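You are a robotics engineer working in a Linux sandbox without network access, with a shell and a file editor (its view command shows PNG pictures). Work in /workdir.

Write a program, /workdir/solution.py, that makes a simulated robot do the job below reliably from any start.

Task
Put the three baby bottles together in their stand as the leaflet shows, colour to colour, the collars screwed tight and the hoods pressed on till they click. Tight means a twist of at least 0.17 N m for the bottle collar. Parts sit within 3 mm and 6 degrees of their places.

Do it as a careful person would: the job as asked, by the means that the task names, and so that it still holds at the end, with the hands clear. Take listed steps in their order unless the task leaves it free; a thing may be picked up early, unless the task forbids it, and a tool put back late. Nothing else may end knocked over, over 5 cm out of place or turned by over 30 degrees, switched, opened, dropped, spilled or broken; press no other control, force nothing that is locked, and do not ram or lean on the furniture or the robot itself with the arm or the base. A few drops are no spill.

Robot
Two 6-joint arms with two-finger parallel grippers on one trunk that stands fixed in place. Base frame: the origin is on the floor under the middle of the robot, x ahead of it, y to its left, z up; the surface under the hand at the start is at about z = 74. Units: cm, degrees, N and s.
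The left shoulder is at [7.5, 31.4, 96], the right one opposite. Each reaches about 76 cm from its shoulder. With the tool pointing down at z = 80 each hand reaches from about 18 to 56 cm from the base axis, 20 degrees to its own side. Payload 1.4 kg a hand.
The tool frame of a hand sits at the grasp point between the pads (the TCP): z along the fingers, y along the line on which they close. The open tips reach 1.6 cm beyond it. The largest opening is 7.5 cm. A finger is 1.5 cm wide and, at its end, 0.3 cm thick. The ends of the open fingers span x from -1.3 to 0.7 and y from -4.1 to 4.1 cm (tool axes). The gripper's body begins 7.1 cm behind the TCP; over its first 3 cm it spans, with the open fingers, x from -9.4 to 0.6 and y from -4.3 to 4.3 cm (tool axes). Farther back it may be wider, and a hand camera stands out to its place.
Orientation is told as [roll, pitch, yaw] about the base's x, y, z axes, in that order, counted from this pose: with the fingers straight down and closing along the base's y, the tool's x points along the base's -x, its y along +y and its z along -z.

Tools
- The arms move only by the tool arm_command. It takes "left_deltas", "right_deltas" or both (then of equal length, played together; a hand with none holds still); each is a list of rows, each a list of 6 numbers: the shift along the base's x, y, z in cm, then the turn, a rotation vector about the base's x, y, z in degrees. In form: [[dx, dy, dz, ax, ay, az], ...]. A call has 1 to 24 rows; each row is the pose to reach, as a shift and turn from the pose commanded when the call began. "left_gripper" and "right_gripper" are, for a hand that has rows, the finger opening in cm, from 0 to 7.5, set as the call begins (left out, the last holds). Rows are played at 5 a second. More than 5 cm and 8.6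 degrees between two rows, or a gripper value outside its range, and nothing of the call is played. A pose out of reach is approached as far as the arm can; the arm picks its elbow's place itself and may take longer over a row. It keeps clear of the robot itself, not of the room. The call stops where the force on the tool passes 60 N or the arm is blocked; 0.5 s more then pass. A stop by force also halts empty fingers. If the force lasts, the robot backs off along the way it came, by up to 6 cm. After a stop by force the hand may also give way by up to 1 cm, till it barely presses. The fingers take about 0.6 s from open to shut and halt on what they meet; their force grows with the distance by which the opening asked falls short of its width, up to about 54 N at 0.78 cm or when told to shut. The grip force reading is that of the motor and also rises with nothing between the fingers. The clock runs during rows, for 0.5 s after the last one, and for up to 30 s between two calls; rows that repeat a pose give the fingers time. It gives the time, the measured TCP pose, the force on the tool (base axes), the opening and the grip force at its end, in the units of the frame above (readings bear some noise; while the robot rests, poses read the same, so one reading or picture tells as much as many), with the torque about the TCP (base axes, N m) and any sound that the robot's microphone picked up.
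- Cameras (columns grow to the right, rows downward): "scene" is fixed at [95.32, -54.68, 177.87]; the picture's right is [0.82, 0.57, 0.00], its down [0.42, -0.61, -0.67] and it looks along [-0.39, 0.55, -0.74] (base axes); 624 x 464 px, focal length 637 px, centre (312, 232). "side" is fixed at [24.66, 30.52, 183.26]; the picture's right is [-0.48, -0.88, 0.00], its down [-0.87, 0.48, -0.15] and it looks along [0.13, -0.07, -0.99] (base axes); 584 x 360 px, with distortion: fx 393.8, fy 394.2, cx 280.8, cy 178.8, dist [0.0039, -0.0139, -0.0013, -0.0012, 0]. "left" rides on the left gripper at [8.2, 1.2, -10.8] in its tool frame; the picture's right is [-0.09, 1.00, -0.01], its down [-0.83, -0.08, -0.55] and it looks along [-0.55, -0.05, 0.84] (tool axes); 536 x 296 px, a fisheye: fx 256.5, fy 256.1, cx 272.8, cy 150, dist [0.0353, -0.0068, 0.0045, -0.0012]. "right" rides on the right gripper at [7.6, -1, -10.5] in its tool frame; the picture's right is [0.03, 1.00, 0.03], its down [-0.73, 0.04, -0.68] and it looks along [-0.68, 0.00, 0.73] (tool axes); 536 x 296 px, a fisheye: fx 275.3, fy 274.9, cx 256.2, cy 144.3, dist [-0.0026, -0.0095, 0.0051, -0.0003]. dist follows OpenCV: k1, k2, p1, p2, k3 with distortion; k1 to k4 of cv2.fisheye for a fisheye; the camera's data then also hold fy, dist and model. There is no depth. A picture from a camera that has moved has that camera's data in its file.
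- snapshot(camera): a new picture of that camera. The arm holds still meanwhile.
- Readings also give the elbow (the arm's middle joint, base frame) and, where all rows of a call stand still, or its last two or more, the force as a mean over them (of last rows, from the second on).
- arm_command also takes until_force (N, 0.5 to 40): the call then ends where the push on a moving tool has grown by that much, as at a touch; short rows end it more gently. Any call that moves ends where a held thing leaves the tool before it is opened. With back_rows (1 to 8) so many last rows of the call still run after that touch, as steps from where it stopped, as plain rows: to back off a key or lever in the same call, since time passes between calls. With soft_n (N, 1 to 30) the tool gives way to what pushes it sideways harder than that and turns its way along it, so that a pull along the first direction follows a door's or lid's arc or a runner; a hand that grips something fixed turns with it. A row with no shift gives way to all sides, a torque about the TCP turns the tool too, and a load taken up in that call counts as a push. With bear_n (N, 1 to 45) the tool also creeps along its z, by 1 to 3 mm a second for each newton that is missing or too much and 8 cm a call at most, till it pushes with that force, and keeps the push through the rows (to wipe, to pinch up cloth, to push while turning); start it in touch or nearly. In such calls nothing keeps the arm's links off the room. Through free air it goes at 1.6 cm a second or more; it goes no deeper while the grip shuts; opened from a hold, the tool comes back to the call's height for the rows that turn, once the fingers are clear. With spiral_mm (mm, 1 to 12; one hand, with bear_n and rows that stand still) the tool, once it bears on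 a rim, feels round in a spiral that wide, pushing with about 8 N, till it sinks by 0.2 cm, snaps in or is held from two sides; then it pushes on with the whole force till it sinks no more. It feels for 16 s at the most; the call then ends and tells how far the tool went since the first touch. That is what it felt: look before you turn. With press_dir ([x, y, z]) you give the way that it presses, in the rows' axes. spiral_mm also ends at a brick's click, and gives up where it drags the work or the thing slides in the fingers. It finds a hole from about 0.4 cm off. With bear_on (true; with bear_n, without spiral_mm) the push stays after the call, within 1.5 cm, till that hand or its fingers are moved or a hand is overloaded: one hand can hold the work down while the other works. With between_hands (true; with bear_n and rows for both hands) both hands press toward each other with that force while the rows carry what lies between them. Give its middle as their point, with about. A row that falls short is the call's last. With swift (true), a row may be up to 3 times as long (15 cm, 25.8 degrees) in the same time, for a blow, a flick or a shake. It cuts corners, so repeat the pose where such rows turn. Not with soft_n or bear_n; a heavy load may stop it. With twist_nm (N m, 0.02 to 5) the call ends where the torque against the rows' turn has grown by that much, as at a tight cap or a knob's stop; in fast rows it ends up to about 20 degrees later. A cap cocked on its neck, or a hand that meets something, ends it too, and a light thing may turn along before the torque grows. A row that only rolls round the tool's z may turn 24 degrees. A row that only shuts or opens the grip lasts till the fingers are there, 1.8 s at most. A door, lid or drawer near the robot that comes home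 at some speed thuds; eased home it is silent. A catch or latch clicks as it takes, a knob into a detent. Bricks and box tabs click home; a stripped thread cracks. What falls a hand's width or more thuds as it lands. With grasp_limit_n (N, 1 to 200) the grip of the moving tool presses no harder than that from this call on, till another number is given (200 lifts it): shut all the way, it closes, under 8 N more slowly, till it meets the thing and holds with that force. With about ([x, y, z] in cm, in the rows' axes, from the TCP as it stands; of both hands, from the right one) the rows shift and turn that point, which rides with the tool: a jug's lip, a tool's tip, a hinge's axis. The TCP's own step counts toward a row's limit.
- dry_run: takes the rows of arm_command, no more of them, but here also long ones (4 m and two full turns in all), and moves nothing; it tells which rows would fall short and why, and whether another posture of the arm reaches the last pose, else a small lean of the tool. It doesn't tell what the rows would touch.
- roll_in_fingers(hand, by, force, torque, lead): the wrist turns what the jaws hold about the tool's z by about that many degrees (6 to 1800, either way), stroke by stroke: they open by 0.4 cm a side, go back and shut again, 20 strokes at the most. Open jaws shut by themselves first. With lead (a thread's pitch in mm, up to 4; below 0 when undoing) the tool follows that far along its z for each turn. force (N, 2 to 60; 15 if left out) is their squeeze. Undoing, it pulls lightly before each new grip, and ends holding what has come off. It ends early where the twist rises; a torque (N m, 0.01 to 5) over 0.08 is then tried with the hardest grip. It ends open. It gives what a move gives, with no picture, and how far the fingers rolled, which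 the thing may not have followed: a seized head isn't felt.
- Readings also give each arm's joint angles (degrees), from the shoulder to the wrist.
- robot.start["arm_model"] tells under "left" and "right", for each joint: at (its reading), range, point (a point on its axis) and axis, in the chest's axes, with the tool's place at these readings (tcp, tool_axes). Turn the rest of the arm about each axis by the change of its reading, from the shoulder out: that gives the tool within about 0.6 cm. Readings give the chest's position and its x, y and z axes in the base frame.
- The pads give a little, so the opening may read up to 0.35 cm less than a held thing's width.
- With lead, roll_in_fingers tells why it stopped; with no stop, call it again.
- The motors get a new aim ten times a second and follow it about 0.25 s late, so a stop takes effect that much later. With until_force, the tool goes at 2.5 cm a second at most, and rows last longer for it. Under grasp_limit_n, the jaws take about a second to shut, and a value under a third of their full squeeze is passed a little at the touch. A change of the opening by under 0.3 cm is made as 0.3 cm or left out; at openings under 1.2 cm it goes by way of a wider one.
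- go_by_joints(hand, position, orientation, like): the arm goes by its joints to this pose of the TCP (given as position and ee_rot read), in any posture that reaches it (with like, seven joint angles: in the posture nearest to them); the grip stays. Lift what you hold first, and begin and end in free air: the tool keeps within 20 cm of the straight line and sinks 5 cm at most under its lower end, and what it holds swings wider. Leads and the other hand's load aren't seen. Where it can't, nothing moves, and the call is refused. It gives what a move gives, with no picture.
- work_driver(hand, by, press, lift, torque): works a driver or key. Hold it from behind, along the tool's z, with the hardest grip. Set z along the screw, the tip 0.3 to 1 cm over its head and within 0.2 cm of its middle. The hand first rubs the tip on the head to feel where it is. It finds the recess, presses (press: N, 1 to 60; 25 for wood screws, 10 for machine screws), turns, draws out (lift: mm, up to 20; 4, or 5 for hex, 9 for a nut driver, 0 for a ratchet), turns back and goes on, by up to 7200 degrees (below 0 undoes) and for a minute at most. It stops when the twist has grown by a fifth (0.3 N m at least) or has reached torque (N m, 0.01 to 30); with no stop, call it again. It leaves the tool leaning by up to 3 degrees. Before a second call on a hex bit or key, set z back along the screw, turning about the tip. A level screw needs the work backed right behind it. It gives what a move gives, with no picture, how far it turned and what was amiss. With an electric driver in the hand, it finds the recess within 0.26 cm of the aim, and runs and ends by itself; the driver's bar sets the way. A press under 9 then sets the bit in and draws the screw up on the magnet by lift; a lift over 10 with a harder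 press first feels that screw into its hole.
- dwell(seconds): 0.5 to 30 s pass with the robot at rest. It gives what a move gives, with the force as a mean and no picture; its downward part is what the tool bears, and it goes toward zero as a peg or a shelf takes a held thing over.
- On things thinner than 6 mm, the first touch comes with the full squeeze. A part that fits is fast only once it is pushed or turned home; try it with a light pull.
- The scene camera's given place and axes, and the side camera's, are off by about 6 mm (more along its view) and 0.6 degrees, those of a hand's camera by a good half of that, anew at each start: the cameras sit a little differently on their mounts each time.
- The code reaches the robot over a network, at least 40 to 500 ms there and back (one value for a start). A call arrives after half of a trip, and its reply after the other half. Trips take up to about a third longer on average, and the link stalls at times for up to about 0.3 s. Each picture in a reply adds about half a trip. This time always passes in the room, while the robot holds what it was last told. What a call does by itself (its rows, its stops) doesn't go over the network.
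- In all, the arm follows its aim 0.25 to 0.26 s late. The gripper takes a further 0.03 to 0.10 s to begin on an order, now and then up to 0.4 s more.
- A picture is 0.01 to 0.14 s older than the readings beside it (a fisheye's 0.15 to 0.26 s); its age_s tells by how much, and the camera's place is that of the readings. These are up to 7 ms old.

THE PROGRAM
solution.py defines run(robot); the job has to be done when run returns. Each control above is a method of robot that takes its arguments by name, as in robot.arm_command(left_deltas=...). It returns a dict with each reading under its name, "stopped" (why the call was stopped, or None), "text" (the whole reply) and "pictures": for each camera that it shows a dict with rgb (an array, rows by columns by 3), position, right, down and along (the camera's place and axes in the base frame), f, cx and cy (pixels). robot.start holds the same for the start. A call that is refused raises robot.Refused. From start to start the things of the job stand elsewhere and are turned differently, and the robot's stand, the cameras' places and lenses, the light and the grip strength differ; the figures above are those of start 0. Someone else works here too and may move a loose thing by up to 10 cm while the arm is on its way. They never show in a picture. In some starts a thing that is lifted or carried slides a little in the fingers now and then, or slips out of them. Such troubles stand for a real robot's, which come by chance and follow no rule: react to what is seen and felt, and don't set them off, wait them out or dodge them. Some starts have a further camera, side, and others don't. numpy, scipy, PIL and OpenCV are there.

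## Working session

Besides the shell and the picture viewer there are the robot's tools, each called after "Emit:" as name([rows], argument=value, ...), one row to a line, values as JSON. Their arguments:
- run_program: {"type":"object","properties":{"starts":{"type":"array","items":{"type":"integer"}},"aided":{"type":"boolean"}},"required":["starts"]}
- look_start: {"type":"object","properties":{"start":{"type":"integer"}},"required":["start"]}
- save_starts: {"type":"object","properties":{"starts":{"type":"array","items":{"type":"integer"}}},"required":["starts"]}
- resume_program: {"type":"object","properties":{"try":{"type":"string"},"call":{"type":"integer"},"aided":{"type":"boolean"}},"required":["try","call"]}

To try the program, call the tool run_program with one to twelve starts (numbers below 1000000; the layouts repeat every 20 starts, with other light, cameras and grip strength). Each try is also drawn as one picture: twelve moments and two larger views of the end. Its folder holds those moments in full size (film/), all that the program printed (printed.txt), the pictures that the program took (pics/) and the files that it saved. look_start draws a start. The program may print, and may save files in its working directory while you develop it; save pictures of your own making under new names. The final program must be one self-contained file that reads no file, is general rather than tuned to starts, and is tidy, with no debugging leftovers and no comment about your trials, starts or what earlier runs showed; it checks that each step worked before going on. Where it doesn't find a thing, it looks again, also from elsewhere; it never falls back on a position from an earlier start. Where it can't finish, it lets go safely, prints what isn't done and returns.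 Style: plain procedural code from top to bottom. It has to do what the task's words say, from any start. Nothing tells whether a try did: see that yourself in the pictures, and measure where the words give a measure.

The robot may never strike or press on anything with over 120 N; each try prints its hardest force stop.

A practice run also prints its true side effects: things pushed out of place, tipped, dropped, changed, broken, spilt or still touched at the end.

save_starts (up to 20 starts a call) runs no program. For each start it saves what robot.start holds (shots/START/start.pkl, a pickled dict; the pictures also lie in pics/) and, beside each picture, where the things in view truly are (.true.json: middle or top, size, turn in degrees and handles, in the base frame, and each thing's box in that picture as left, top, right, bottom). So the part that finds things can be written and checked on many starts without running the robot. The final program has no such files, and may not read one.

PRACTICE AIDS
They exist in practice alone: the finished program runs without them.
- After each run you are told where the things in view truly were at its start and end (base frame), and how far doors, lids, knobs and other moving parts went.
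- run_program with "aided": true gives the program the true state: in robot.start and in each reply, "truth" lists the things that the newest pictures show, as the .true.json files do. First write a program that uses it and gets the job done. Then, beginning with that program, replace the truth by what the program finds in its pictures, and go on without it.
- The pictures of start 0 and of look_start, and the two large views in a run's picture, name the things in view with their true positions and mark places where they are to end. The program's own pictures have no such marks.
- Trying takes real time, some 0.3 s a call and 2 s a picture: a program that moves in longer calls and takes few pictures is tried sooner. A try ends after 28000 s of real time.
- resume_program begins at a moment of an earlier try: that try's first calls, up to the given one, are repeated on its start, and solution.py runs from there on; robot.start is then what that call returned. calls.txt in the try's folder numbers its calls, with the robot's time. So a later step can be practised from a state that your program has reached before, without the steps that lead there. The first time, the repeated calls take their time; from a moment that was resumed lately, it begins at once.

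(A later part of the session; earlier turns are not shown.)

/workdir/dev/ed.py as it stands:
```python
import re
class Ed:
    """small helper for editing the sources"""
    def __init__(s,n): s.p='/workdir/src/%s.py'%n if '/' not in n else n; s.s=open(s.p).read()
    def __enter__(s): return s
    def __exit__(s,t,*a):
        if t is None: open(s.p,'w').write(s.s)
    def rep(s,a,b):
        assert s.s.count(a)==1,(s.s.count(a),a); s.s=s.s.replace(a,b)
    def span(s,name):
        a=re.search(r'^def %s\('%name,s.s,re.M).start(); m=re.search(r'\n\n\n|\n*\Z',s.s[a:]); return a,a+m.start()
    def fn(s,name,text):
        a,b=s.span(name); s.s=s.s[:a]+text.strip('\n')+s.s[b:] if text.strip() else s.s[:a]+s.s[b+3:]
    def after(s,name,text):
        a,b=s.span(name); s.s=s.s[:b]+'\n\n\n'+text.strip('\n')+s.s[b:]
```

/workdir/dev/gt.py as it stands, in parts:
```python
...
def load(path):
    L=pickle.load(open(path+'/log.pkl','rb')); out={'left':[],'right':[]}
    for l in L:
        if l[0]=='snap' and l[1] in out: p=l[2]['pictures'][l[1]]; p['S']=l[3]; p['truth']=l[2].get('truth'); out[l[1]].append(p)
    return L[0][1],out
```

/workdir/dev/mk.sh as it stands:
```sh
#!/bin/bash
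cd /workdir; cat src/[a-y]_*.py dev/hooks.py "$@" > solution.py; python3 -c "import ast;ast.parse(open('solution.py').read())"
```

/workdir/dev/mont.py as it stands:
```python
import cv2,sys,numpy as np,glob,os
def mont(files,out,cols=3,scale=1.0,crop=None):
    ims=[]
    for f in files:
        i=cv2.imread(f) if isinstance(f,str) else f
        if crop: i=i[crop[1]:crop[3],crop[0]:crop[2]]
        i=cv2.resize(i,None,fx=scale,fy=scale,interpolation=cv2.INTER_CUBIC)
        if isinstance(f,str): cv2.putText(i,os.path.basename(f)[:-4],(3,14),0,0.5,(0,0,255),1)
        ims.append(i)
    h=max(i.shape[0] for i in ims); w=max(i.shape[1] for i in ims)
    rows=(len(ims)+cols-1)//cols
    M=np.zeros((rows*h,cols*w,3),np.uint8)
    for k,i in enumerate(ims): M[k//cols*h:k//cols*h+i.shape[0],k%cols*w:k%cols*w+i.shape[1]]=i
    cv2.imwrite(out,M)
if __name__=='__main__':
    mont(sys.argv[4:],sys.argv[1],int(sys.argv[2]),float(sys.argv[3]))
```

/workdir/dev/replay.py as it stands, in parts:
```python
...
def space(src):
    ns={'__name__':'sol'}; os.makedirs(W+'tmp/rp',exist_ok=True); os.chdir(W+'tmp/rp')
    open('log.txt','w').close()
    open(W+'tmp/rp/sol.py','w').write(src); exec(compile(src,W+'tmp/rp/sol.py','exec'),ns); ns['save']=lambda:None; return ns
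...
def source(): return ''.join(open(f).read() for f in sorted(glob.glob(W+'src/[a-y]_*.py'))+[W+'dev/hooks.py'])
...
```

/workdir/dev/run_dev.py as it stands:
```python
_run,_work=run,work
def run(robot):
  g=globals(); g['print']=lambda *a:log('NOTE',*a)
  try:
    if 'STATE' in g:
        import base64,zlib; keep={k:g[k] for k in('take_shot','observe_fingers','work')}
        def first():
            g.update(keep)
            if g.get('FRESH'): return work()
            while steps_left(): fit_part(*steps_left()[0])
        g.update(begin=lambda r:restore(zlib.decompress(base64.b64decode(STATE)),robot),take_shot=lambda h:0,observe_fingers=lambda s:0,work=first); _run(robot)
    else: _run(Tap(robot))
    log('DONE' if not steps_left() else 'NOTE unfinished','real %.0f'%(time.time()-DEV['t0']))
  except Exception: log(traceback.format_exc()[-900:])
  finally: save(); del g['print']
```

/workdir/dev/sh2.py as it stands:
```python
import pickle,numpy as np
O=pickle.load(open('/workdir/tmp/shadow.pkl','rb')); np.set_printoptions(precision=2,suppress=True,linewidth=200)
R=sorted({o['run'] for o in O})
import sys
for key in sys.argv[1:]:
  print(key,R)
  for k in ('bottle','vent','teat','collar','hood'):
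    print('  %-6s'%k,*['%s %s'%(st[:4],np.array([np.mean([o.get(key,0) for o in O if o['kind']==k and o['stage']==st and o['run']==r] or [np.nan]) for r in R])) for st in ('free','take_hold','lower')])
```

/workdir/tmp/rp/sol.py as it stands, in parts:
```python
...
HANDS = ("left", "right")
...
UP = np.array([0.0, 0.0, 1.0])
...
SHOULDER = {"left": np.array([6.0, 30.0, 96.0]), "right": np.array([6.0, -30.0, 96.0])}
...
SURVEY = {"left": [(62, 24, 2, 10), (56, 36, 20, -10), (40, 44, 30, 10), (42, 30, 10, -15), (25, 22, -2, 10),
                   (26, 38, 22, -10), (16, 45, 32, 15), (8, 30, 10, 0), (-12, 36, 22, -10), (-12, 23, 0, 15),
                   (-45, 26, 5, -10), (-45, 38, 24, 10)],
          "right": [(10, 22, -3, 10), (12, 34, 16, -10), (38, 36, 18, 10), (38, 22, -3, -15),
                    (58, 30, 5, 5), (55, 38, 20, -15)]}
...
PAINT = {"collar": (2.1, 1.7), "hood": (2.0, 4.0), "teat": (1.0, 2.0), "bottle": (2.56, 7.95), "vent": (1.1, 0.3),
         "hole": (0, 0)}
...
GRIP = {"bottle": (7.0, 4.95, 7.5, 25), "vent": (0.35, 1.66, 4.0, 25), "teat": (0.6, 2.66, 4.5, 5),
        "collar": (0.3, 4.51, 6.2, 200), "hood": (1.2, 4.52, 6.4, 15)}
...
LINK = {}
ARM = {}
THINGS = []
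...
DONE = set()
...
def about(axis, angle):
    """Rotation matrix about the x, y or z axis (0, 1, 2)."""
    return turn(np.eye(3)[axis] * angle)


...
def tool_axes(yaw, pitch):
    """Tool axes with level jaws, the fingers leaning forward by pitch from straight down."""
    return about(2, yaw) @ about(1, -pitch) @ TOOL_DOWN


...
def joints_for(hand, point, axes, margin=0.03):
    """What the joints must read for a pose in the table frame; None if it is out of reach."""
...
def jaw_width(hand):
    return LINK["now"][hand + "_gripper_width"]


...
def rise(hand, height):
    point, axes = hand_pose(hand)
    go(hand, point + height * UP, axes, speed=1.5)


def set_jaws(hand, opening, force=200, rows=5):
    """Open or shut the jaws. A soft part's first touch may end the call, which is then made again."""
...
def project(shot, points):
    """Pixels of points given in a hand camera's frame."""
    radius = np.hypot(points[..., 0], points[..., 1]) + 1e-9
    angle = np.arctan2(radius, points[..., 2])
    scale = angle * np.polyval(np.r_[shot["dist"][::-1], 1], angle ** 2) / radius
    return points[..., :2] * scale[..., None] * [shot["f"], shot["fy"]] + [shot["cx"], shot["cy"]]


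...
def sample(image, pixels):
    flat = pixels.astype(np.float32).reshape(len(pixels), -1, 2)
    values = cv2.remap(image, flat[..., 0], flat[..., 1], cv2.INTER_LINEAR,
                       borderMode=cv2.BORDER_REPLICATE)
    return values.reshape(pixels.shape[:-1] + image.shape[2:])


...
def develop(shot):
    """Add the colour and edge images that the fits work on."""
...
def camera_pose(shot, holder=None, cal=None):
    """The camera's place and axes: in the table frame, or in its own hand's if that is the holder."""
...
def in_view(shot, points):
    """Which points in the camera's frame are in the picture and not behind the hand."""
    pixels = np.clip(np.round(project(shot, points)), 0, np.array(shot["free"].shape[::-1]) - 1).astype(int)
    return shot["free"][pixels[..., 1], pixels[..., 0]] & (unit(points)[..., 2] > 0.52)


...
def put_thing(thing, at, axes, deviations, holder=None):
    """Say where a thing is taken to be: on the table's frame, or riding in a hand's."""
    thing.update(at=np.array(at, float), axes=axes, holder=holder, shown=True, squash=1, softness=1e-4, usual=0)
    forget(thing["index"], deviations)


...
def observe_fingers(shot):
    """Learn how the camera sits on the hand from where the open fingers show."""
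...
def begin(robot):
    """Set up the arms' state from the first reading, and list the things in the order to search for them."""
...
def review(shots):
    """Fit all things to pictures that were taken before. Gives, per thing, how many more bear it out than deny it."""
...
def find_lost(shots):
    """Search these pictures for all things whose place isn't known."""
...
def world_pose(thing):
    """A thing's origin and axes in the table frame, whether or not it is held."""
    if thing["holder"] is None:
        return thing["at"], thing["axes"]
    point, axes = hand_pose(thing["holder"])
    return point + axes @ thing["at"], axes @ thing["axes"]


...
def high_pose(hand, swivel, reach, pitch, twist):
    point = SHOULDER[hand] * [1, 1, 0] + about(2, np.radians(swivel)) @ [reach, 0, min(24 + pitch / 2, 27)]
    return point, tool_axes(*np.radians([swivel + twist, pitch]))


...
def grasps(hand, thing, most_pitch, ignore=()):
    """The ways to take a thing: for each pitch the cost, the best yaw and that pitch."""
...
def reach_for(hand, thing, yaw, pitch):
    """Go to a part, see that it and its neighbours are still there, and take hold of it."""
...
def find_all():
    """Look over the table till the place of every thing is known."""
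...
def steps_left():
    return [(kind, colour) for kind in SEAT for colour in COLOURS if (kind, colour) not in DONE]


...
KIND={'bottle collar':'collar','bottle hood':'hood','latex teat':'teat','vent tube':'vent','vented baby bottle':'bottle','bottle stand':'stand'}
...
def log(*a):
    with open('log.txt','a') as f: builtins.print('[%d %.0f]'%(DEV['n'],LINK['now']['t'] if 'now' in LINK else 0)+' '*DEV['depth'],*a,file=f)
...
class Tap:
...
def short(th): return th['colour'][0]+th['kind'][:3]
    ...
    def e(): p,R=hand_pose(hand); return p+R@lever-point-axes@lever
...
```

```bash
cd /workdir && python3 - <<'EOF'
import sys; sys.path.insert(0,'dev')
from ed import Ed
with Ed('a_head') as e:
    a=e.s.index('PROFILE = {'); b=e.s.index('# The parts as stacks')
    e.s=e.s[:a]+'''PROFILE = {
    "bottle": np.array([[0, 0], [2.26, 0], [2.5, 0.38], [2.55, 1.0], [2.55, 8.2], [2.49, 9.04], [2.28, 9.7],
                        [1.84, 10.4], [1.77, 12.22], [0, 12.22]]),
    "vent": np.array([[0, -8.55], [0.43, -8.55], [0.48, -3.1], [1.42, -0.85], [1.42, -0.03], [1.77, -0.03],
                      [1.77, 0.15], [0.89, 0.15], [0.89, 1.26], [0.73, 1.38], [0, 1.38]]),
    "teat": np.array([[0, -0.02], [1.78, -0.02], [1.77, 0.2], [1.3, 0.21], [1.32, 1.26], [1.19, 1.76],
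                      [0.55, 2.61], [0.53, 3.03], [0.54, 3.51], [0.37, 3.74], [0, 3.8]]),
    "collar": np.array([[0, 0], [2.25, 0], [2.28, 1.1], [2.17, 1.48], [1.99, 2.06], [0, 2.06]]),
    "hood": np.array([[0, 0], [2.28, 0], [2.29, 2.42], [2.22, 3.19], [2.14, 3.77], [1.9, 4.22],
                      [1.68, 4.53], [1.21, 4.71], [0, 4.8]]),
}
# Further circles that show on a part: radius, height, and whether they lie on its top.
MARKINGS = {"bottle": [(2.56, 2.97, False), (2.55, 3.32, False), (2.55, 7.42, False), (2.55, 8.5, False),
                       (1.53, 12.22, True)],
            "vent": [(0.37, 1.38, True)], "teat": [], "collar": [(1.41, 2.06, True)], "hood": []}
'''+e.s[b:]
with Ed('d_see') as e:
    e.rep('''    return (offsets[best[1]] + np.clip(0.25 * (before - after)[best] / bend, -0.5, 0.5),
''','''    inner, outer = (values[best[0], np.clip(best[1] + 2 + side, 0, len(offsets) + 3), 0] for side in (-4, 4))
    bloom = 0.6 * (inner - outer) / (inner + outer + 8)  # the brighter side seems to reach farther
    return (offsets[best[1]] + np.clip(0.25 * (before - after)[best] / bend, -0.5, 0.5) - bloom,
''')
EOF
export OMP_NUM_THREADS=1 OPENBLAS_NUM_THREADS=1; python3 dev/prof.py && python3 dev/prof2.py bottle vent teat collar hood;  python3 dev/shadow.py -p BLUR=.3; python3 dev/sh2.py ez
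```

```text
bottle 424 res 0.35->0.30 bright bias 0.26
   [2.5  0.38]-0.04-0.05(12) [2.55 1.  ]-0.06+0.00(17) [2.55 8.2 ]-0.00+0.01(18) [2.49 9.04]-0.00+0.02(6) [2.28 9.7 ]+0.01-0.01(5) [ 1.84 10.4 ]-0.02+0.01(4) [ 1.77 12.22]-0.01+0.03(18) [2.56 2.97]+0.02+0.01(18) [2.55 3.32]-0.03+0.01(18) [2.55 7.42]-0.02-0.02(25) [2.55 8.5 ]-0.02-0.00(24) [ 1.53 12.22]+0.01+0.02(24)
vent 347 res 0.25->0.24 bright bias 0.16
   [ 0.43 -8.55]-0.02-0.00(3) [ 0.48 -3.1 ]+0.00-0.02(4) [ 1.42 -0.85]+0.00+0.02(3) [ 1.77 -0.03]+0.01-0.01(12) [1.77 0.15]+0.01-0.00(24) [0.89 0.15]-0.01+0.00(3) [0.89 1.26]+0.01-0.01(13) [0.73 1.38]+0.01+0.01(5) [0.37 1.38]+0.00+0.00(14)
teat 936 res 0.31->0.28 bright bias 0.27
   [ 1.78 -0.02]+0.00-0.02(17) [1.77 0.2 ]+0.00+0.02(8) [1.3  0.21]+0.01-0.00(2) [1.32 1.26]-0.01+0.01(10) [1.19 1.76]+0.01+0.01(13) [0.55 2.61]-0.01+0.03(6) [0.53 3.03]-0.01-0.01(5) [0.54 3.51]+0.01-0.02(8) [0.37 3.74]+0.05-0.02(6)
collar 820 res 0.25->0.24 bright bias 0.26
   [2.25 0.  ]+0.00-0.01(39) [2.28 1.1 ]+0.02-0.02(7) [2.17 1.48]-0.00-0.00(2) [1.99 2.06]+0.01-0.01(21) [1.41 2.06]+0.01+0.00(26)
hood 259 res 0.23->0.23 bright bias 0.19
   [2.28 0.  ]-0.00-0.00(38) [2.29 2.42]+0.00+0.01(10) [2.22 3.19]-0.00-0.00(4) [2.14 3.77]-0.00+0.00(10) [1.9  4.22]-0.02-0.01(7) [1.68 4.53]+0.01-0.00(21) [1.21 4.71]-0.00-0.00(1)
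bottle n 78 mean [-0.06 -0.    0.01] rms [0.1  0.06 0.07] tilt 0.3 match [0.68 0.72 0.84] free [0.74 0.81 0.88] 28_13:755(0.31) 28_15:55(0.27) 28_13:116(0.27)
vent   n 64 mean [ 0.09 -0.03  0.04] rms [0.16 0.08 0.08] tilt 0.9 match [0.   0.67 0.87] free [0.   0.77 0.93] 28_12:174(0.43) 28_12:173(0.41) 28_12:177(0.38)
teat   n 55 mean [-0.    0.01  0.02] rms [0.08 0.08 0.09] tilt 0.9 match [0.71 0.83 0.93] free [0.49 0.77 0.9 ] 28_15:235(0.21) 28_16:329(0.21) 28_12:220(0.19)
collar n 42 mean [-0.03 -0.    0.1 ] rms [0.12 0.06 0.13] tilt 0.5 match [0.88 0.91 0.98] free [0.88 0.91 0.96] 28_26:603(0.26) 28_26:608(0.24) 28_26:694(0.24)
hood   n 24 mean [-0.04 -0.01 -0.01] rms [0.06 0.06 0.05] tilt 0.5 match [0.81 0.88 0.95] free [0.88 0.93 1.  ] 28_13:909(0.14) 28_28:1152(0.14) 28_15:711(0.13)
stack  n 50 mean [-0.09 -0.02  0.05] rms [0.12 0.07 0.09] tilt 0.3 match [0.8  0.84 0.92] free [0. 0. 0.] 28_13:395(0.44) 28_13:402(0.26) 28_15:427(0.21)
28_12 167 SLID True 0.00->0.00 [-0.11  0.   -0.06] -4.5 yven at [46.28 20.17 13.05] tilt 4.8 err [-0.8
28_12 314 SLID False 0.45->0.45 [0. 0. 0.] 0.0 ttea at [40.64 13.75 13.39] tilt 0.2 err [-7.0
28_12 314 GONE ttea
28_13 159 SLID True 0.00->0.00 [-0.07  0.    0.01] -3.0 gven at [45.46 29.86 13.09] tilt 2.9 err [-0.3
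28_13 244 SLID True 0.29->0.99 [ 0.09 -0.    0.49] -0.6 ttea at [43.38 -1.63  3.65] tilt 0.3 err [-0.4
28_18 154 SLID True 0.81->0.87 [-0.01  0.01 -0.12] 2.9 gven at [41.53 35.37 22.73] tilt 2.3 err [-0.4
28_18 253 SLID True 0.49->0.91 [0.07 0.   0.22] 0.7 ttea at [42.92 27.16 15.81] tilt 1.0 err [0.03
ez ['28_12', '28_13', '28_15', '28_16', '28_18', '28_26', '28_28']
  bottle free [ 0.02  0.    0.02  0.01  0.03  0.01 -0.  ] take [ 0.01  0.02  0.08  0.02  0.04 -0.02 -0.04] lowe [ 0.07  0.08  0.02  0.02 -0.01 -0.03 -0.02]
  vent   free [ 0.04  0.04 -0.02 -0.09  0.06 -0.03  0.02] take [ 0.1   0.11  0.08 -0.07  0.02 -0.1   0.15] lowe [ 0.08  0.08  0.05 -0.01  0.05  0.02  0.05]
  teat   free [ 0.03  0.    0.01 -0.01 -0.   -0.    0.  ] take [ 0.05 -0.01 -0.02 -0.04  0.01 -0.03  0.01] lowe [ 0.09  0.04  0.05 -0.01 -0.03 -0.02  0.07]
  collar free [  nan  0.06 -0.04 -0.01  0.04 -0.01  0.  ] take [  nan  0.05 -0.02  0.01  0.03 -0.01 -0.  ] lowe [ nan 0.12 0.   0.07 0.16 0.09 0.05]
  hood   free [  nan  0.04 -0.06 -0.06   nan   nan -0.02] take [  nan  0.04 -0.1  -0.05   nan   nan  0.03] lowe [  nan  0.04 -0.    0.01   nan   nan -0.01]
```

```bash
cd /workdir && grep -h "press_home \|snap\|fit_part hood" runs/02[78]_start*/log.txt | awk '{printf "%s", ($3=="fit_part")?" | ":($3=="press_home")?"P":"s"}'; echo; python3 - <<'EOF'
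import sys; sys.path.insert(0,'dev')
from ed import Ed
with Ed('a_head') as e:
    e.rep('[2.5, 0.38], [2.55, 1.0], [2.55, 8.2]','[2.46, 0.33], [2.54, 3.0], [2.55, 8.2]')
    e.rep('BLUR = 0.5','BLUR = 0.3')
with Ed('d_see') as e:
    e.rep('bloom = 0.6','bloom = 0.85')
    e.rep('share < 0.25:','share < (0.1 if thing["holder"] else 0.25):')
EOF
cat > tmp/exp_crush.py <<'EOF'
def work():
    find_all()
    for kind in ('hood','vent','bottle'):
        GRIP[kind]=GRIP[kind][:3]+(7,)
        c=[(*g,k) for k,t in enumerate(THINGS) if t['kind']==kind for g in grasps('left',t,54)]
        _,yaw,pitch,k=min(c); t=THINGS[k]; reach_for('left',t,yaw,pitch); o=[]
        for f in (7,10,13,16,20,25,30,35,42,50,200):
            set_jaws('left',0,f,rows=4); o.append('%d:%.2f/%.0f%s'%(f,jaw_width('left'),LINK['now']['left_grip_force'],LINK['now'].get('heard') or ''))
        log('CRUSH',kind,*o)
        at=world_pose(t)[0]; set_jaws('left',GRIP[kind][2]); put_thing(t,at,np.eye(3),[.2,.2,.01,.002,.002,0]); rise('left',6)
    DONE.update(steps_left())
EOF
bash dev/mk.sh tmp/exp_crush.py dev/run_dev.py
```

```text
 | Ps | Ps | Ps | s | s | s | s | s | s | Ps | s | s |  | s | s |  | s | s | s | s | s | s | s | s | s | s | Ps | s
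```

Emit:
run_program(starts=[12,13,15,26], aided=true)

```text
start 12: the program ran to its end; ended at 212 s after 141 calls; force stops 0; side effects: green vent broken; picture: runs/029_start12/film.png
truly, at the start (base frame, cm): bottle stand middle [47.5, 20.5, 75.0], turned -131.0 degrees; vented baby bottle middle [25.8, 42.2, 79.4], turned -91.0 degrees; vent tube middle [44.3, 45.3, 79.7], turned -128.0 degrees; latex teat middle [52.1, 1.3, 75.2], turned -83.0 degrees; vented baby bottle middle [27.3, 51.5, 79.4], turned -84.0 degrees; vent tube middle [51.6, 56.1, 79.7], turned -3.0 degrees; latex teat middle [31.4, -8.2, 75.2], turned -98.0 degrees; vented baby bottle middle [31.6, 65.5, 79.4], turned -52.0 degrees; vent tube middle [47.9, 50.7, 79.7], turned -86.0 degrees; latex teat middle [29.8, -19.7, 75.2], turned -55.0 degrees; bottle collar middle [42.5, -23.2, 74.3], turned -76.0 degrees; bottle hood middle [58.2, -8.0, 75.7], turned -54.0 degrees; bottle collar middle [38.3, -11.7, 74.3], turned -109.0 degrees; bottle hood middle [33.1, 6.0, 75.7], turned -88.0 degrees; bottle collar middle [39.0, -0.7, 74.3], turned -53.0 degrees; bottle hood middle [45.1, -10.4, 75.7], turned -96.0 degrees
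truly, at the end (base frame, cm): bottle stand middle [47.5, 20.5, 75.0], turned -131.0 degrees; vented baby bottle middle [25.8, 42.2, 79.4], turned -91.0 degrees; vent tube middle [44.3, 45.3, 79.7], turned -128.0 degrees; latex teat middle [52.1, 1.3, 75.2], turned -83.0 degrees; vented baby bottle middle [27.3, 51.5, 79.4], turned -84.0 degrees; vent tube middle [51.6, 56.1, 79.7], turned -3.0 degrees; latex teat middle [31.4, -8.2, 75.2], turned -98.0 degrees; vented baby bottle middle [31.6, 65.6, 79.4], turned -52.0 degrees; vent tube middle [47.9, 50.7, 79.7], turned -86.0 degrees; latex teat middle [29.8, -19.7, 75.2], turned -55.0 degrees; bottle collar middle [42.5, -23.2, 74.3], turned -76.0 degrees; bottle hood middle [58.2, -8.0, 75.7], turned -54.0 degrees; bottle collar middle [38.3, -11.7, 74.3], turned -109.0 degrees; bottle hood middle [33.0, 5.9, 75.7], turned -89.0 degrees; bottle collar middle [39.0, -0.7, 74.3], turned -53.0 degrees; bottle hood middle [45.1, -10.4, 75.7], turned -96.0 degrees

start 13: the program ran to its end; ended at 170 s after 102 calls; force stops 0; side effects: green vent broken; picture: runs/029_start13/film.png
truly, at the start (base frame, cm): bottle stand middle [47.6, 21.5, 74.9], turned -78.0 degrees; vented baby bottle middle [31.5, 35.0, 79.3], turned -111.0 degrees; vent tube middle [48.4, 48.0, 79.6], turned -8.0 degrees; latex teat middle [44.0, -1.5, 75.1], turned -91.0 degrees; vented baby bottle middle [34.6, 57.5, 79.3], turned -86.0 degrees; vent tube middle [51.1, 60.8, 79.6], turned 50.0 degrees; latex teat middle [31.8, -7.9, 75.1], turned -74.0 degrees; vented baby bottle middle [36.6, 46.9, 79.3], turned -48.0 degrees; vent tube middle [49.7, 54.4, 79.6], turned -66.0 degrees; latex teat middle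 [58.0, -1.8, 75.1], turned -89.0 degrees; bottle collar middle [41.3, -11.4, 74.2], turned -90.0 degrees; bottle hood middle [32.6, -19.9, 75.6], turned -97.0 degrees; bottle collar middle [36.2, 7.5, 74.2], turned -108.0 degrees; bottle hood middle [38.3, -0.9, 75.6], turned -68.0 degrees; bottle collar middle [40.3, -22.3, 74.2], turned -39.0 degrees; bottle hood middle [59.5, -17.5, 75.6], turned -103.0 degrees
truly, at the end (base frame, cm): bottle stand middle [47.6, 21.5, 74.9], turned -78.0 degrees; vented baby bottle middle [31.5, 35.0, 79.3], turned -111.0 degrees; vent tube middle [48.4, 48.1, 79.6], turned -8.0 degrees; latex teat middle [44.0, -1.5, 75.1], turned -91.0 degrees; vented baby bottle middle [34.6, 57.5, 79.3], turned -86.0 degrees; vent tube middle [51.1, 60.8, 79.6], turned 50.0 degrees; latex teat middle [31.8, -7.9, 75.1], turned -74.0 degrees; vented baby bottle middle [36.6, 46.9, 79.3], turned -48.0 degrees; vent tube middle [49.7, 54.4, 79.6], turned -66.0 degrees; latex teat middle [58.0, -1.8, 75.1], turned -89.0 degrees; bottle collar middle [41.3, -11.4, 74.2], turned -90.0 degrees; bottle hood middle [32.6, -19.9, 75.6], turned -97.0 degrees; bottle collar middle [36.2, 7.5, 74.2], turned -108.0 degrees; bottle hood middle [38.3, -0.8, 75.6], turned -68.0 degrees; bottle collar middle [40.3, -22.3, 74.2], turned -39.0 degrees; bottle hood middle [59.5, -17.5, 75.6], turned -103.0 degrees

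start 15: the program ran to its end; ended at 247 s after 169 calls; force stops 0; side effects: none; picture: runs/029_start15/film.png
truly, at the start (base frame, cm): bottle stand middle [47.8, 18.1, 75.6], turned -86.0 degrees; vented baby bottle middle [28.0, 56.2, 80.0], turned -110.0 degrees; vent tube middle [43.3, 46.1, 80.4], turned 122.0 degrees; latex teat middle [33.2, -5.3, 75.8], turned -99.0 degrees; vented baby bottle middle [27.5, 35.2, 80.0], turned -106.0 degrees; vent tube middle [46.2, 51.9, 80.4], turned -175.0 degrees; latex teat middle [53.4, -13.7, 75.8], turned -67.0 degrees; vented baby bottle middle [30.3, 47.5, 80.0], turned -29.0 degrees; vent tube middle [49.1, 57.7, 80.4], turned 127.0 degrees; latex teat middle [32.2, -15.4, 75.8], turned -132.0 degrees; bottle collar middle [41.2, -10.8, 75.0], turned -65.0 degrees; bottle hood middle [51.1, -20.8, 76.4], turned -87.0 degrees; bottle collar middle [39.8, -24.0, 75.0], turned -71.0 degrees; bottle hood middle [55.9, -4.9, 76.4], turned -70.0 degrees; bottle collar middle [31.5, 8.7, 75.0], turned -119.0 degrees; bottle hood middle [32.1, 0.2, 76.4], turned -88.0 degrees
truly, at the end (base frame, cm): bottle stand middle [47.8, 18.1, 75.6], turned -86.0 degrees; vented baby bottle middle [28.1, 56.1, 80.0], turned -110.0 degrees; vent tube middle [43.3, 46.1, 80.4], turned 124.0 degrees; latex teat middle [33.2, -5.3, 75.8], turned -99.0 degrees; vented baby bottle middle [27.5, 35.2, 80.0], turned -106.0 degrees; vent tube middle [46.1, 51.9, 80.4], turned -175.0 degrees; latex teat middle [53.4, -13.7, 75.8], turned -67.0 degrees; vented baby bottle middle [30.3, 47.5, 80.0], turned -29.0 degrees; vent tube middle [49.1, 57.7, 80.4], turned 127.0 degrees; latex teat middle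 [32.2, -15.4, 75.8], turned -132.0 degrees; bottle collar middle [41.2, -10.8, 75.0], turned -65.0 degrees; bottle hood middle [51.1, -20.8, 76.4], turned -87.0 degrees; bottle collar middle [39.8, -24.0, 75.0], turned -71.0 degrees; bottle hood middle [55.9, -4.9, 76.4], turned -70.0 degrees; bottle collar middle [31.5, 8.7, 75.0], turned -119.0 degrees; bottle hood middle [32.2, 0.3, 76.4], turned -88.0 degrees

start 26: the program ran to its end; ended at 249 s after 139 calls; force stops 0; side effects: none; picture: runs/029_start26/film.png
truly, at the start (base frame, cm): bottle stand middle [47.7, 21.3, 75.2], turned -129.0 degrees; vented baby bottle middle [31.7, 62.1, 79.6], turned -59.0 degrees; vent tube middle [53.9, 52.7, 79.9], turned -24.0 degrees; latex teat middle [56.6, -2.6, 75.4], turned -65.0 degrees; vented baby bottle middle [35.3, 30.9, 79.6], turned -72.0 degrees; vent tube middle [46.6, 41.9, 79.9], turned -157.0 degrees; latex teat middle [31.4, 0.1, 75.4], turned -81.0 degrees; vented baby bottle middle [30.0, 48.9, 79.6], turned -81.0 degrees; vent tube middle [50.3, 47.3, 79.9], turned -79.0 degrees; latex teat middle [49.3, -3.4, 75.4], turned -116.0 degrees; bottle collar middle [42.6, -8.8, 74.5], turned -79.0 degrees; bottle hood middle [51.1, -18.5, 75.9], turned -123.0 degrees; bottle collar middle [38.7, -0.4, 74.5], turned -88.0 degrees; bottle hood middle [34.5, -6.8, 75.9], turned -108.0 degrees; bottle collar middle [42.1, -21.0, 74.5], turned -44.0 degrees; bottle hood middle [33.9, -17.8, 75.9], turned -82.0 degrees
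truly, at the end (base frame, cm): bottle stand middle [47.7, 21.3, 75.2], turned -129.0 degrees; vented baby bottle middle [31.7, 62.1, 79.6], turned -59.0 degrees; vent tube middle [53.9, 52.7, 79.9], turned -24.0 degrees; latex teat middle [56.6, -2.6, 75.4], turned -65.0 degrees; vented baby bottle middle [35.3, 30.9, 79.6], turned -72.0 degrees; vent tube middle [46.7, 41.9, 79.9], turned -157.0 degrees; latex teat middle [31.4, 0.1, 75.4], turned -81.0 degrees; vented baby bottle middle [30.1, 48.9, 79.6], turned -81.0 degrees; vent tube middle [50.3, 47.3, 79.9], turned -79.0 degrees; latex teat middle [49.3, -3.4, 75.4], turned -116.0 degrees; bottle collar middle [42.6, -8.8, 74.5], turned -79.0 degrees; bottle hood middle [51.1, -18.5, 75.9], turned -123.0 degrees; bottle collar middle [38.7, -0.4, 74.5], turned -88.0 degrees; bottle hood middle [34.5, -6.8, 75.9], turned -108.0 degrees; bottle collar middle [42.1, -21.0, 74.5], turned -44.0 degrees; bottle hood middle [33.9, -17.8, 75.9], turned -82.0 degrees
```

```bash
cd /workdir && grep -h CRUSH runs/029_*/log.txt; grep -h -A1 "find_lost" runs/029_*/log.txt | head -0; grep -h "\-> gcol" runs/029_*/log.txt | cut -c1-220
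```

```text
[97 153] CRUSH hood 7:4.37/6 10:4.29/8 13:4.25/10 16:4.17/13 20:4.17/16 25:4.06/22 30:4.02/27 35:3.98/32 42:3.94/32 50:3.86/43 200:3.82/56
[117 180] CRUSH vent 7:1.64/7 10:1.64/6 13:1.52/11 16:1.52/11 20:1.40/16crack 25:1.36/24 30:1.36/29 35:1.36/36 42:1.36/35 50:1.36/59 200:1.36/59
[138 207] CRUSH bottle 7:4.91/7 10:4.91/7 13:4.84/14 16:4.84/14 20:4.84/16 25:4.80/21 30:4.76/27 35:4.72/33 42:4.72/33 50:4.64/44 200:4.60/56
[60 110] CRUSH hood 7:4.37/7 10:4.37/6 13:4.25/11 16:4.25/10 20:4.14/16 25:4.03/24 30:4.03/26 35:4.00/30 42:3.92/41 50:3.85/52 200:3.85/52
[80 138] CRUSH vent 7:1.66/9 10:1.66/9 13:1.66/9 16:1.63/15 20:1.63/16 25:1.63/21 30:1.59/26 35:1.55/31 42:1.41/38crack 50:1.41/39 200:1.37/39
[99 164] CRUSH bottle 7:5.00/9 10:5.00/10 13:5.00/10 16:4.96/14 20:4.92/19 25:4.88/26 30:4.85/27 35:4.85/31 42:4.85/31 50:4.74/50 200:4.74/51
[60 104] CRUSH hood 7:4.33/4 10:4.18/10 13:4.18/9 16:4.08/14 20:4.01/17 25:3.94/21 30:3.89/27 35:3.89/27 42:3.83/36 50:3.77/48 200:3.77/47
[124 188] CRUSH hood 7:4.30/6 10:4.17/10 13:4.17/9 16:4.11/12 20:4.03/16 25:3.96/22 30:3.91/27 35:3.91/27 42:3.84/36 50:3.77/48 200:3.77/48
[146 216] CRUSH vent 7:1.65/9 10:1.65/8 13:1.65/8 16:1.62/14 20:1.62/19 25:1.60/24 30:1.60/30 35:1.60/30 42:1.55/48 50:1.55/48 200:1.55/49
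[166 242] CRUSH bottle 7:4.98/8 10:4.98/8 13:4.95/13 16:4.95/13 20:4.91/18 25:4.90/24 30:4.88/29 35:4.88/29 42:4.85/38 50:4.83/48 200:4.83/49
[96 181] CRUSH hood 7:4.21/10 10:4.21/10 13:4.21/10 16:4.14/14 20:4.12/15 25:4.05/20 30:3.98/26 35:3.92/32 42:3.92/33 50:3.85/44 200:3.79/55
[117 214] CRUSH vent 7:1.69/6 10:1.69/7 13:1.67/12 16:1.67/12 20:1.67/17 25:1.65/23 30:1.64/30 35:1.64/35 42:1.64/36 50:1.61/56 200:1.61/56
[136 243] CRUSH bottle 7:4.98/11 10:4.98/11 13:4.98/11 16:4.98/11 20:4.94/17 25:4.91/22 30:4.87/28 35:4.84/35 42:4.84/34 50:4.79/45 200:4.75/58
[40 47]  -> gcol:1.7 ycol:1.6 pcol:1.5 ghoo:1.6 yhoo:1.5 phoo:1.5 ttea:1.4 ttea:1.6 ttea:1.7 gbot:1.1 ybot:1.1 pbot:0.9 gven:LOST yven:1.1 pven:1.0 tsta:1.2
[78 120]  -> gcol:1.7 ycol:1.6 pcol:1.5 ghoo:1.5 yhoo:1.4 phoo:1.5 ttea:1.4 ttea:1.5 ttea:1.6 gbot:1.2 ybot:1.2 pbot:1.0 gven:1.1 yven:1.1 pven:1.1 tsta:1.2
[40 50]  -> gcol:0.9 ycol:1.0 pcol:0.9 ghoo:1.0 yhoo:0.9 phoo:0.8 ttea:0.9 ttea:0.9 ttea:0.8 gbot:1.1 ybot:1.1 pbot:1.1 gven:1.0 yven:1.1 pven:1.0 tsta:0.8
[40 46]  -> gcol:0.3 ycol:0.3 pcol:0.2 ghoo:0.4 yhoo:0.4 phoo:0.3 ttea:0.4 ttea:0.2 ttea:0.3 gbot:0.5 ybot:0.3 pbot:0.4 gven:0.5 yven:0.5 pven:0.5 tsta:0.4
[104 158]  -> gcol:0.2 ycol:0.1 pcol:0.2 ghoo:0.3 yhoo:0.3 phoo:0.2 ttea:0.2 ttea:0.1 ttea:0.2 gbot:0.5 ybot:0.4 pbot:0.4 gven:0.5 yven:0.5 pven:0.6 tsta:0.3
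[40 57]  -> gcol:0.3 ycol:0.3 pcol:0.3 ghoo:0.3 yhoo:0.2 phoo:0.2 ttea:0.3 ttea:0.3 ttea:0.2 gbot:0.1 ybot:0.2 pbot:0.1 gven:0.1 yven:0.1 pven:LOST tsta:0.2
[78 143]  -> gcol:0.2 ycol:0.2 pcol:0.3 ghoo:0.3 yhoo:0.2 phoo:0.2 ttea:0.3 ttea:0.3 ttea:0.2 gbot:0.2 ybot:0.2 pbot:0.1 gven:0.1 yven:0.2 pven:0.2 tsta:0.2
```

```bash
cd /workdir && export OMP_NUM_THREADS=1 OPENBLAS_NUM_THREADS=1; (python3 dev/det.py 12 13 15 16 17 > tmp/d1.txt 2>&1 & python3 dev/det.py 18 19 22 26 28 > tmp/d2.txt 2>&1; wait); cat tmp/d1.txt tmp/d2.txt; python3 - <<'EOF'
import sys; sys.path.insert(0,'dev')
from replay import *
ims=[]
for a in (17,22,19,12):
    st,shots,A,Th,B=pickle.load(open(W+'tmp/sv/%s.pkl'%a,'rb'))
    ims+=[shots[2+k]['rgb'][...,::-1] for k in (1,2,7)]
mont(ims,W+'tmp/m.jpg',3,.9)
EOF
```

```text
12 max 1.7 ybot e1.1 v6 s0.22/0.00; pyg
13 max 1.0 pyg
15 max 0.5 pyg
16 max 70.3 pbot e0.4 v7 s0.19/0.00; gven e70.3 v0 s0.05/0.02; yven e0.5 v8 s0.64/0.43; pyg
17 max 45.7 ghoo e0.6 v9 s0.28/0.00; ttea e0.5 v5 s0.22/0.00; ttea e0.5 v5 s0.21/0.00; gbot e45.7 v0 s0.11/0.00; ybot e0.7 v11 s0.18/0.00; pbot e0.5 v11 s0.27/0.00; yven e31.2 v-8 s0.09/0.40; pven e1.1 v5 s0.24/0.02; pyg
18 max 0.6 pbot e0.6 v6 s0.26/0.00; gven e0.6 v8 s0.28/0.01; pven e0.5 v6 s0.25/0.03; pyg
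19 max 56.3 ghoo e56.3 v0 s0.10/0.00; gven e0.5 v8 s0.37/0.34; pyg
22 max 51.1 ttea e0.4 v5 s0.28/0.00; gbot e0.2 v9 s0.25/0.00; ybot e0.3 v9 s0.22/0.00; yven e51.1 v0 s0.77/1.09; pven e0.3 v7 s0.51/0.27; pyg
26 max 0.3 yven e0.1 v6 s0.68/0.61; pven e0.1 v7 s0.23/0.15; pyg
28 max 41.5 ybot e41.5 v0 s0.13/0.00; pyg
```

View /workdir/tmp/m.jpg

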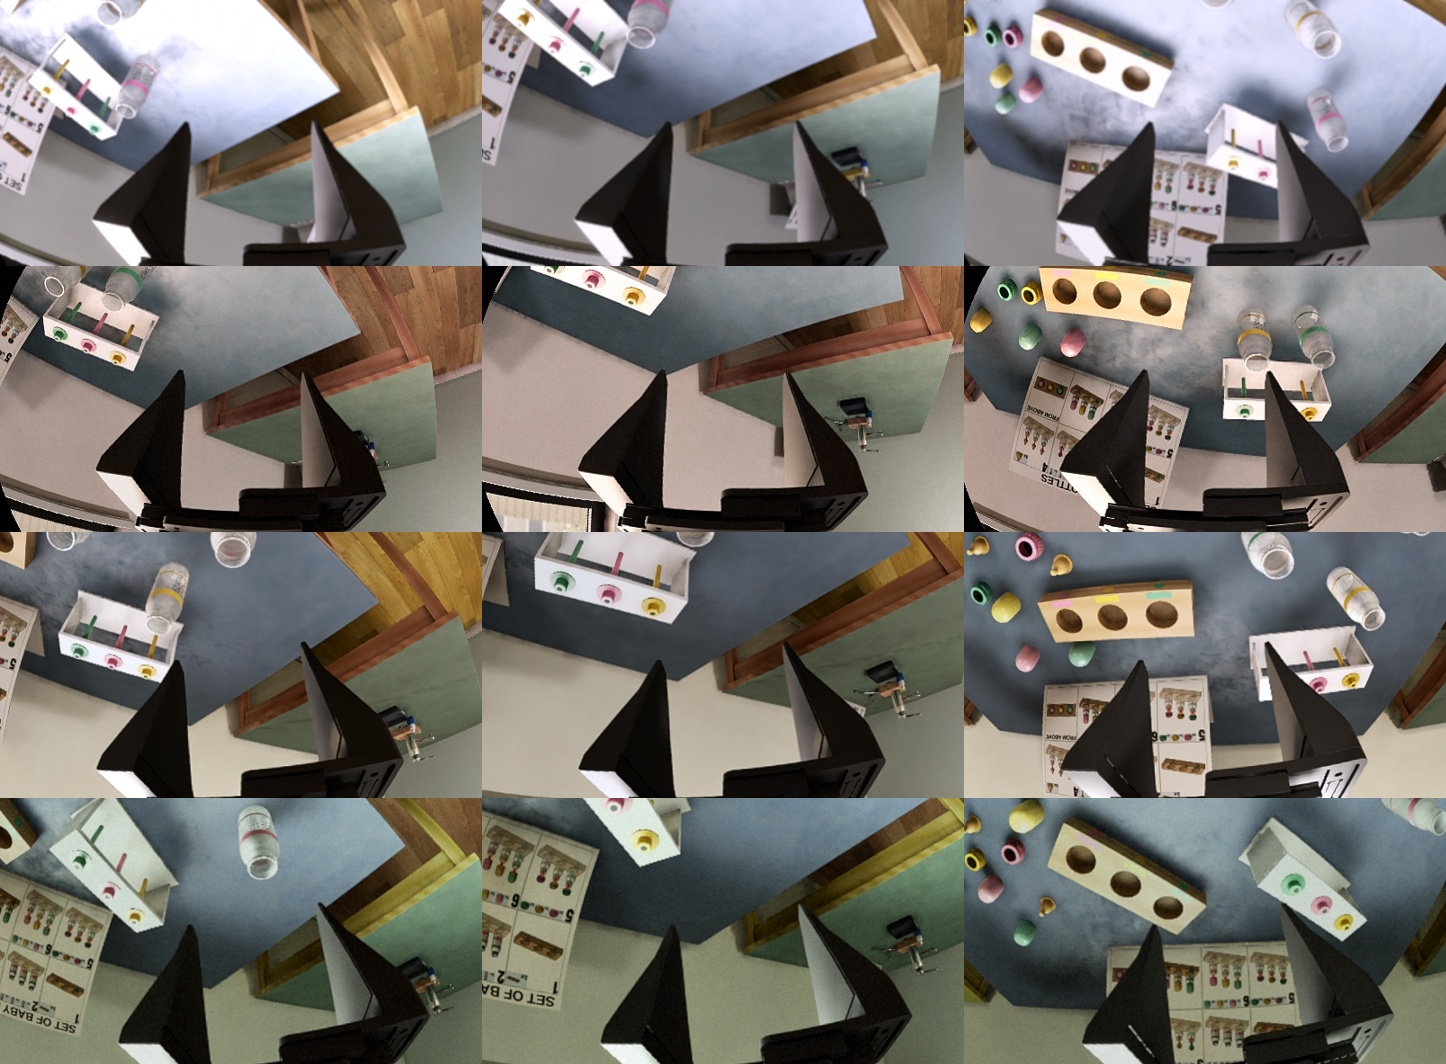

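```bash
cd /workdir && cat > tmp/cover.py <<'EOF'
import sys,json; sys.path.insert(0,'/workdir/dev')
from replay import *
ns=space(source()); globals().update(ns)
st,shots,A,Th,B=pickle.load(open(W+'tmp/sv/13.pkl','rb')); begin(type('R',(),{'start':st})())
P={}
for s in range(20):
    for t in max([json.load(open(f))['things'] for f in glob.glob(W+f'shots/{s}/pics/*.true.json')],key=len):
        if t['name'] in KIND: P.setdefault(KIND[t['name']],[]).append(t['centre'][:2])
for k in P: print(k,np.min(P[k],0),np.max(P[k],0))
rng=np.random.default_rng(0); pts=[]
for k,(r,z0,z1) in dict(bottle=(2.5,0,12),vent=(1.8,10,11.4),teat=(1.8,0,3.8),collar=(2.3,0,2),hood=(2.3,0,4.8),stand=(9,3,3.3)).items():
    for p in P[k]*3:
        p=np.array(p)+(rng.uniform(-7,7,2) if len(pts)%2 and k not in('vent','stand') else 0); p[0]=max(p[0],20)
        pts.append([[p[0]+r*np.cos(a),p[1]+r*np.sin(a),z] for a in np.arange(6)*np.pi/3 for z in (z0,z1)])
pts=np.array(pts); S={s['hand']:develop(s) for s in shots[:2]}
for s in S.values(): s['free']=cv2.erode(s['free'].astype(np.uint8),np.ones((15,15)))>0
def q(h,point,axes):
    pl,ax=ARM[h]['mount']; c=(pts-point-axes@pl)@axes@ax
    return (in_view(S[h],c).mean(1)>.9)*np.minimum(1,(33/np.linalg.norm(c.mean(1),axis=1))**2)
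old=sum(q(h,*high_pose(h,*p)) for h in HANDS for p in SURVEY[h]); print('old',np.percentile(old,[0,1,5,20,50]))
def hp(hand,sw,r,p,tw): return SHOULDER[hand]*[1,1,0]+about(2,np.radians(sw))@[r,0,23],tool_axes(*np.radians([sw+tw,p]))
C=[]
for h in HANDS:
    ok=[(r,p) for r in range(16,50,3) for p in range(-20,26,5) if all(joints_for(h,hp(h,0,r,p,tw)[0]+UP*.8,hp(h,0,r,p,tw)[1],.13) is not None for tw in (0,20))]
    if h=='left': print({r:min(p for rr,p in ok if rr==r) for r,_ in ok})
    for r,p in ok:
        for sw in range(-70,71,10):
            for tw in (-20,0,20):
                pt,ax=hp(h,sw,r,p,tw)
                if pt[0]>20: C.append(((h,sw,r,p,tw),q(h,pt,ax)))
Q=np.array([c[1] for c in C]); sel=[]
def free(k,sel): return all(C[k][0][0]!=C[j][0][0] or abs(C[k][0][1]-C[j][0][1])>10 or abs(C[k][0][2]-C[j][0][2])>6 for j in sel)
def best(sel):
    u=-(1/(Q+Q[sel].sum(0)+.7)).sum(1); return next(k for k in np.argsort(-u) if free(k,sel))
for n in range(18): sel.append(best(sel))
for _ in range(3):
    for i in range(18): sel[i]=best(sel[:i]+sel[i+1:])
print(sorted(C[k][0] for k in sel)); print('new',np.percentile(Q[sel].sum(0),[0,1,5,20,50]))
EOF
OMP_NUM_THREADS=1 python3 tmp/cover.py
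```

```text
Traceback (most recent call last):
  File "/workdir/tmp/cover.py", line 7, in <module>
    for t in max([json.load(open(f))['things'] for f in glob.glob(W+f'shots/{s}/pics/*.true.json')],key=len):
             ~~~^^^^^^^^^^^^^^^^^^^^^^^^^^^^^^^^^^^^^^^^^^^^^^^^^^^^^^^^^^^^^^^^^^^^^^^^^^^^^^^^^^^^^^^^^^^^
ValueError: max() iterable argument is empty
```

```bash
cd /workdir && ls shots shots/0 shots/0/pics | tr '\n' ' '; sed -i "s/key=len):/key=len,default=[]):/" tmp/cover.py; OMP_NUM_THREADS=1 python3 tmp/cover.py
```

```text
shots: 0 1 10 11 12 13 14 15 16 17 18 19 2 20 21 22 23 28 3 4 5 6 7 9  shots/0: pics start.pkl  shots/0/pics: 000_left.json 000_left.png 000_left.true.json 000_right.json 000_right.png 000_right.true.json 000_scene.json 000_scene.png 000_scene.true.json 000_side.json 000_side.png 000_side.true.json stand [39.7 12.5] [51.5 29.2]
bottle [22.  25.1] [51.5 68.7]
vent [40.9 37.8] [65.4 65.7]
teat [ 26.3 -22.9] [58.  16.6]
collar [ 28.  -26.6] [46.2 13.8]
hood [ 31.1 -24.6] [65.8  9. ]
old [0.14 0.56 1.25 2.35 3.15]
{16: -5, 19: -5, 22: -5, 25: -5, 28: 0, 31: 0, 34: 5, 37: 5, 40: 10, 43: 10, 46: 15, 49: 20}
[('left', -30, 28, 25, 20), ('left', -30, 46, 15, -20), ('left', -20, 19, 25, 20), ('left', -20, 37, 5, 20), ('left', -10, 28, 0, 20), ('left', 0, 16, 20, 0), ('left', 0, 37, 15, -20), ('left', 10, 28, 20, -20), ('left', 20, 19, -5, -20), ('left', 20, 37, 5, -20), ('left', 30, 28, 0, -20), ('left', 40, 19, 20, -20), ('left', 50, 34, 10, 20), ('right', 10, 25, 25, 20), ('right', 20, 16, 15, 0), ('right', 20, 37, 10, 20), ('right', 40, 19, 20, -20), ('right', 40, 28, 10, -20)]
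new [1.18 1.66 2.48 3.68 5.05]
```

```bash
cd /workdir && cat > tmp/lab.py <<'EOF'
import sys; sys.path.insert(0,'/workdir/dev')
from replay import *
ns=space(source()); globals().update(ns); out={}
PAINT['vent']=(.89,.7)
for a in sys.argv[1:]:
    st,shots,A,Th,B=pickle.load(open(W+'tmp/sv/%s.pkl'%a,'rb')); begin(type('R',(),{'start':st})())
    for s in shots[:2]: observe_fingers(develop(s))
    shots=[develop(s) for s in shots[2:]]; find_lost(shots)
    off=np.median([t['at']-u['at'] for t in THINGS for u in Th if t['shown'] and t['kind']==u['kind']!='teat' and t['colour']==u['colour']],0)
    for t in THINGS:
        u=[u for u in Th if (u['kind'],u['colour'])==(t['kind'],t['colour'])][0]
        if not t['shown']: put_thing(t,u['at']+off,np.eye(3),[.3,.3,.05,.002,.002,0])
    review(shots); o=[]
    for t in THINGS[:-1]:
        r,h=PAINT[t['kind']]; V=[]
        for s in shots:
            pl,ax=camera_pose(s); an=np.arctan2(*(pl-t['at'])[1::-1])+np.linspace(-1,1,5); p=(t['at']+np.c_[r*np.cos(an),r*np.sin(an),h+0*an]-pl)@ax
            if in_view(s,p).all() and np.linalg.norm(p[0])<55: V.append(np.median(sample(s['lab'],project(s,p)),0))
        o.append('%d,%d'%tuple(np.median(V,0)[1:]))
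    print(a,*['%7s'%x for x in o])
print('  ',*['%7s'%short(t) for t in THINGS[:-1]])
EOF
export OMP_NUM_THREADS=1; (python3 tmp/lab.py 12 13 15 16 17 > tmp/d1.txt 2>&1 & python3 tmp/lab.py 18 19 22 26 28 > tmp/d2.txt 2>&1; wait); cat tmp/d1.txt tmp/d2.txt
```

```text
12  -20,11    0,40    22,6  -22,13   -8,44    21,8    8,38    4,36    8,41   -16,8   -7,36    20,4  -25,17    4,46    26,6
13  -27,16    0,56    32,9  -23,17    0,58    19,3   15,40   11,45    2,47  -19,14   11,46    38,5  -27,19   13,60   41,10
15  -23,12    0,41    28,4  -16,10    0,46    18,5   11,37    7,42   11,34  -27,19   -6,40    26,4  -31,18   -2,59    34,9
16   -18,5   -1,45    25,0   -15,5   -5,49   22,-1    8,36    2,33    7,32   -15,6    6,37   26,-4   -17,8   10,45   36,-2
17   -18,7   -2,39   25,-7   -21,6   -8,46    17,2    5,29   -2,36    0,35  -10,-2    3,25  31,-11   -20,7    3,34   22,-3
      gcol    ycol    pcol    ghoo    yhoo    phoo    ttea    ttea    ttea    gbot    ybot    pbot    gven    yven    pven
18  -19,11    4,40    27,0  -17,12    2,43    23,0    7,36    8,38    9,35   -18,8    2,45    19,3  -18,10    8,42    29,7
19   -19,9    1,42    26,6  -16,13   -6,48    19,7    6,40    7,35    4,41  -20,11    3,47    26,5  -21,13    9,51    35,7
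22  -20,13    0,40    29,7  -25,16    0,57   29,10   13,42    9,45    9,48  -21,12    7,52    22,7  -22,15   16,51    39,5
26  -25,18    4,55    30,5  -13,11   -3,53    18,6    4,45    3,43    8,47  -20,19    0,60    32,5  -27,22   10,57    39,4
28  -21,11   -1,47    28,6  -22,16   -2,46    21,3    3,44    2,41    3,47  -23,12   -4,45    27,5  -27,20   13,50    36,4
      gcol    ycol    pcol    ghoo    yhoo    phoo    ttea    ttea    ttea    gbot    ybot    pbot    gven    yven    pven
```

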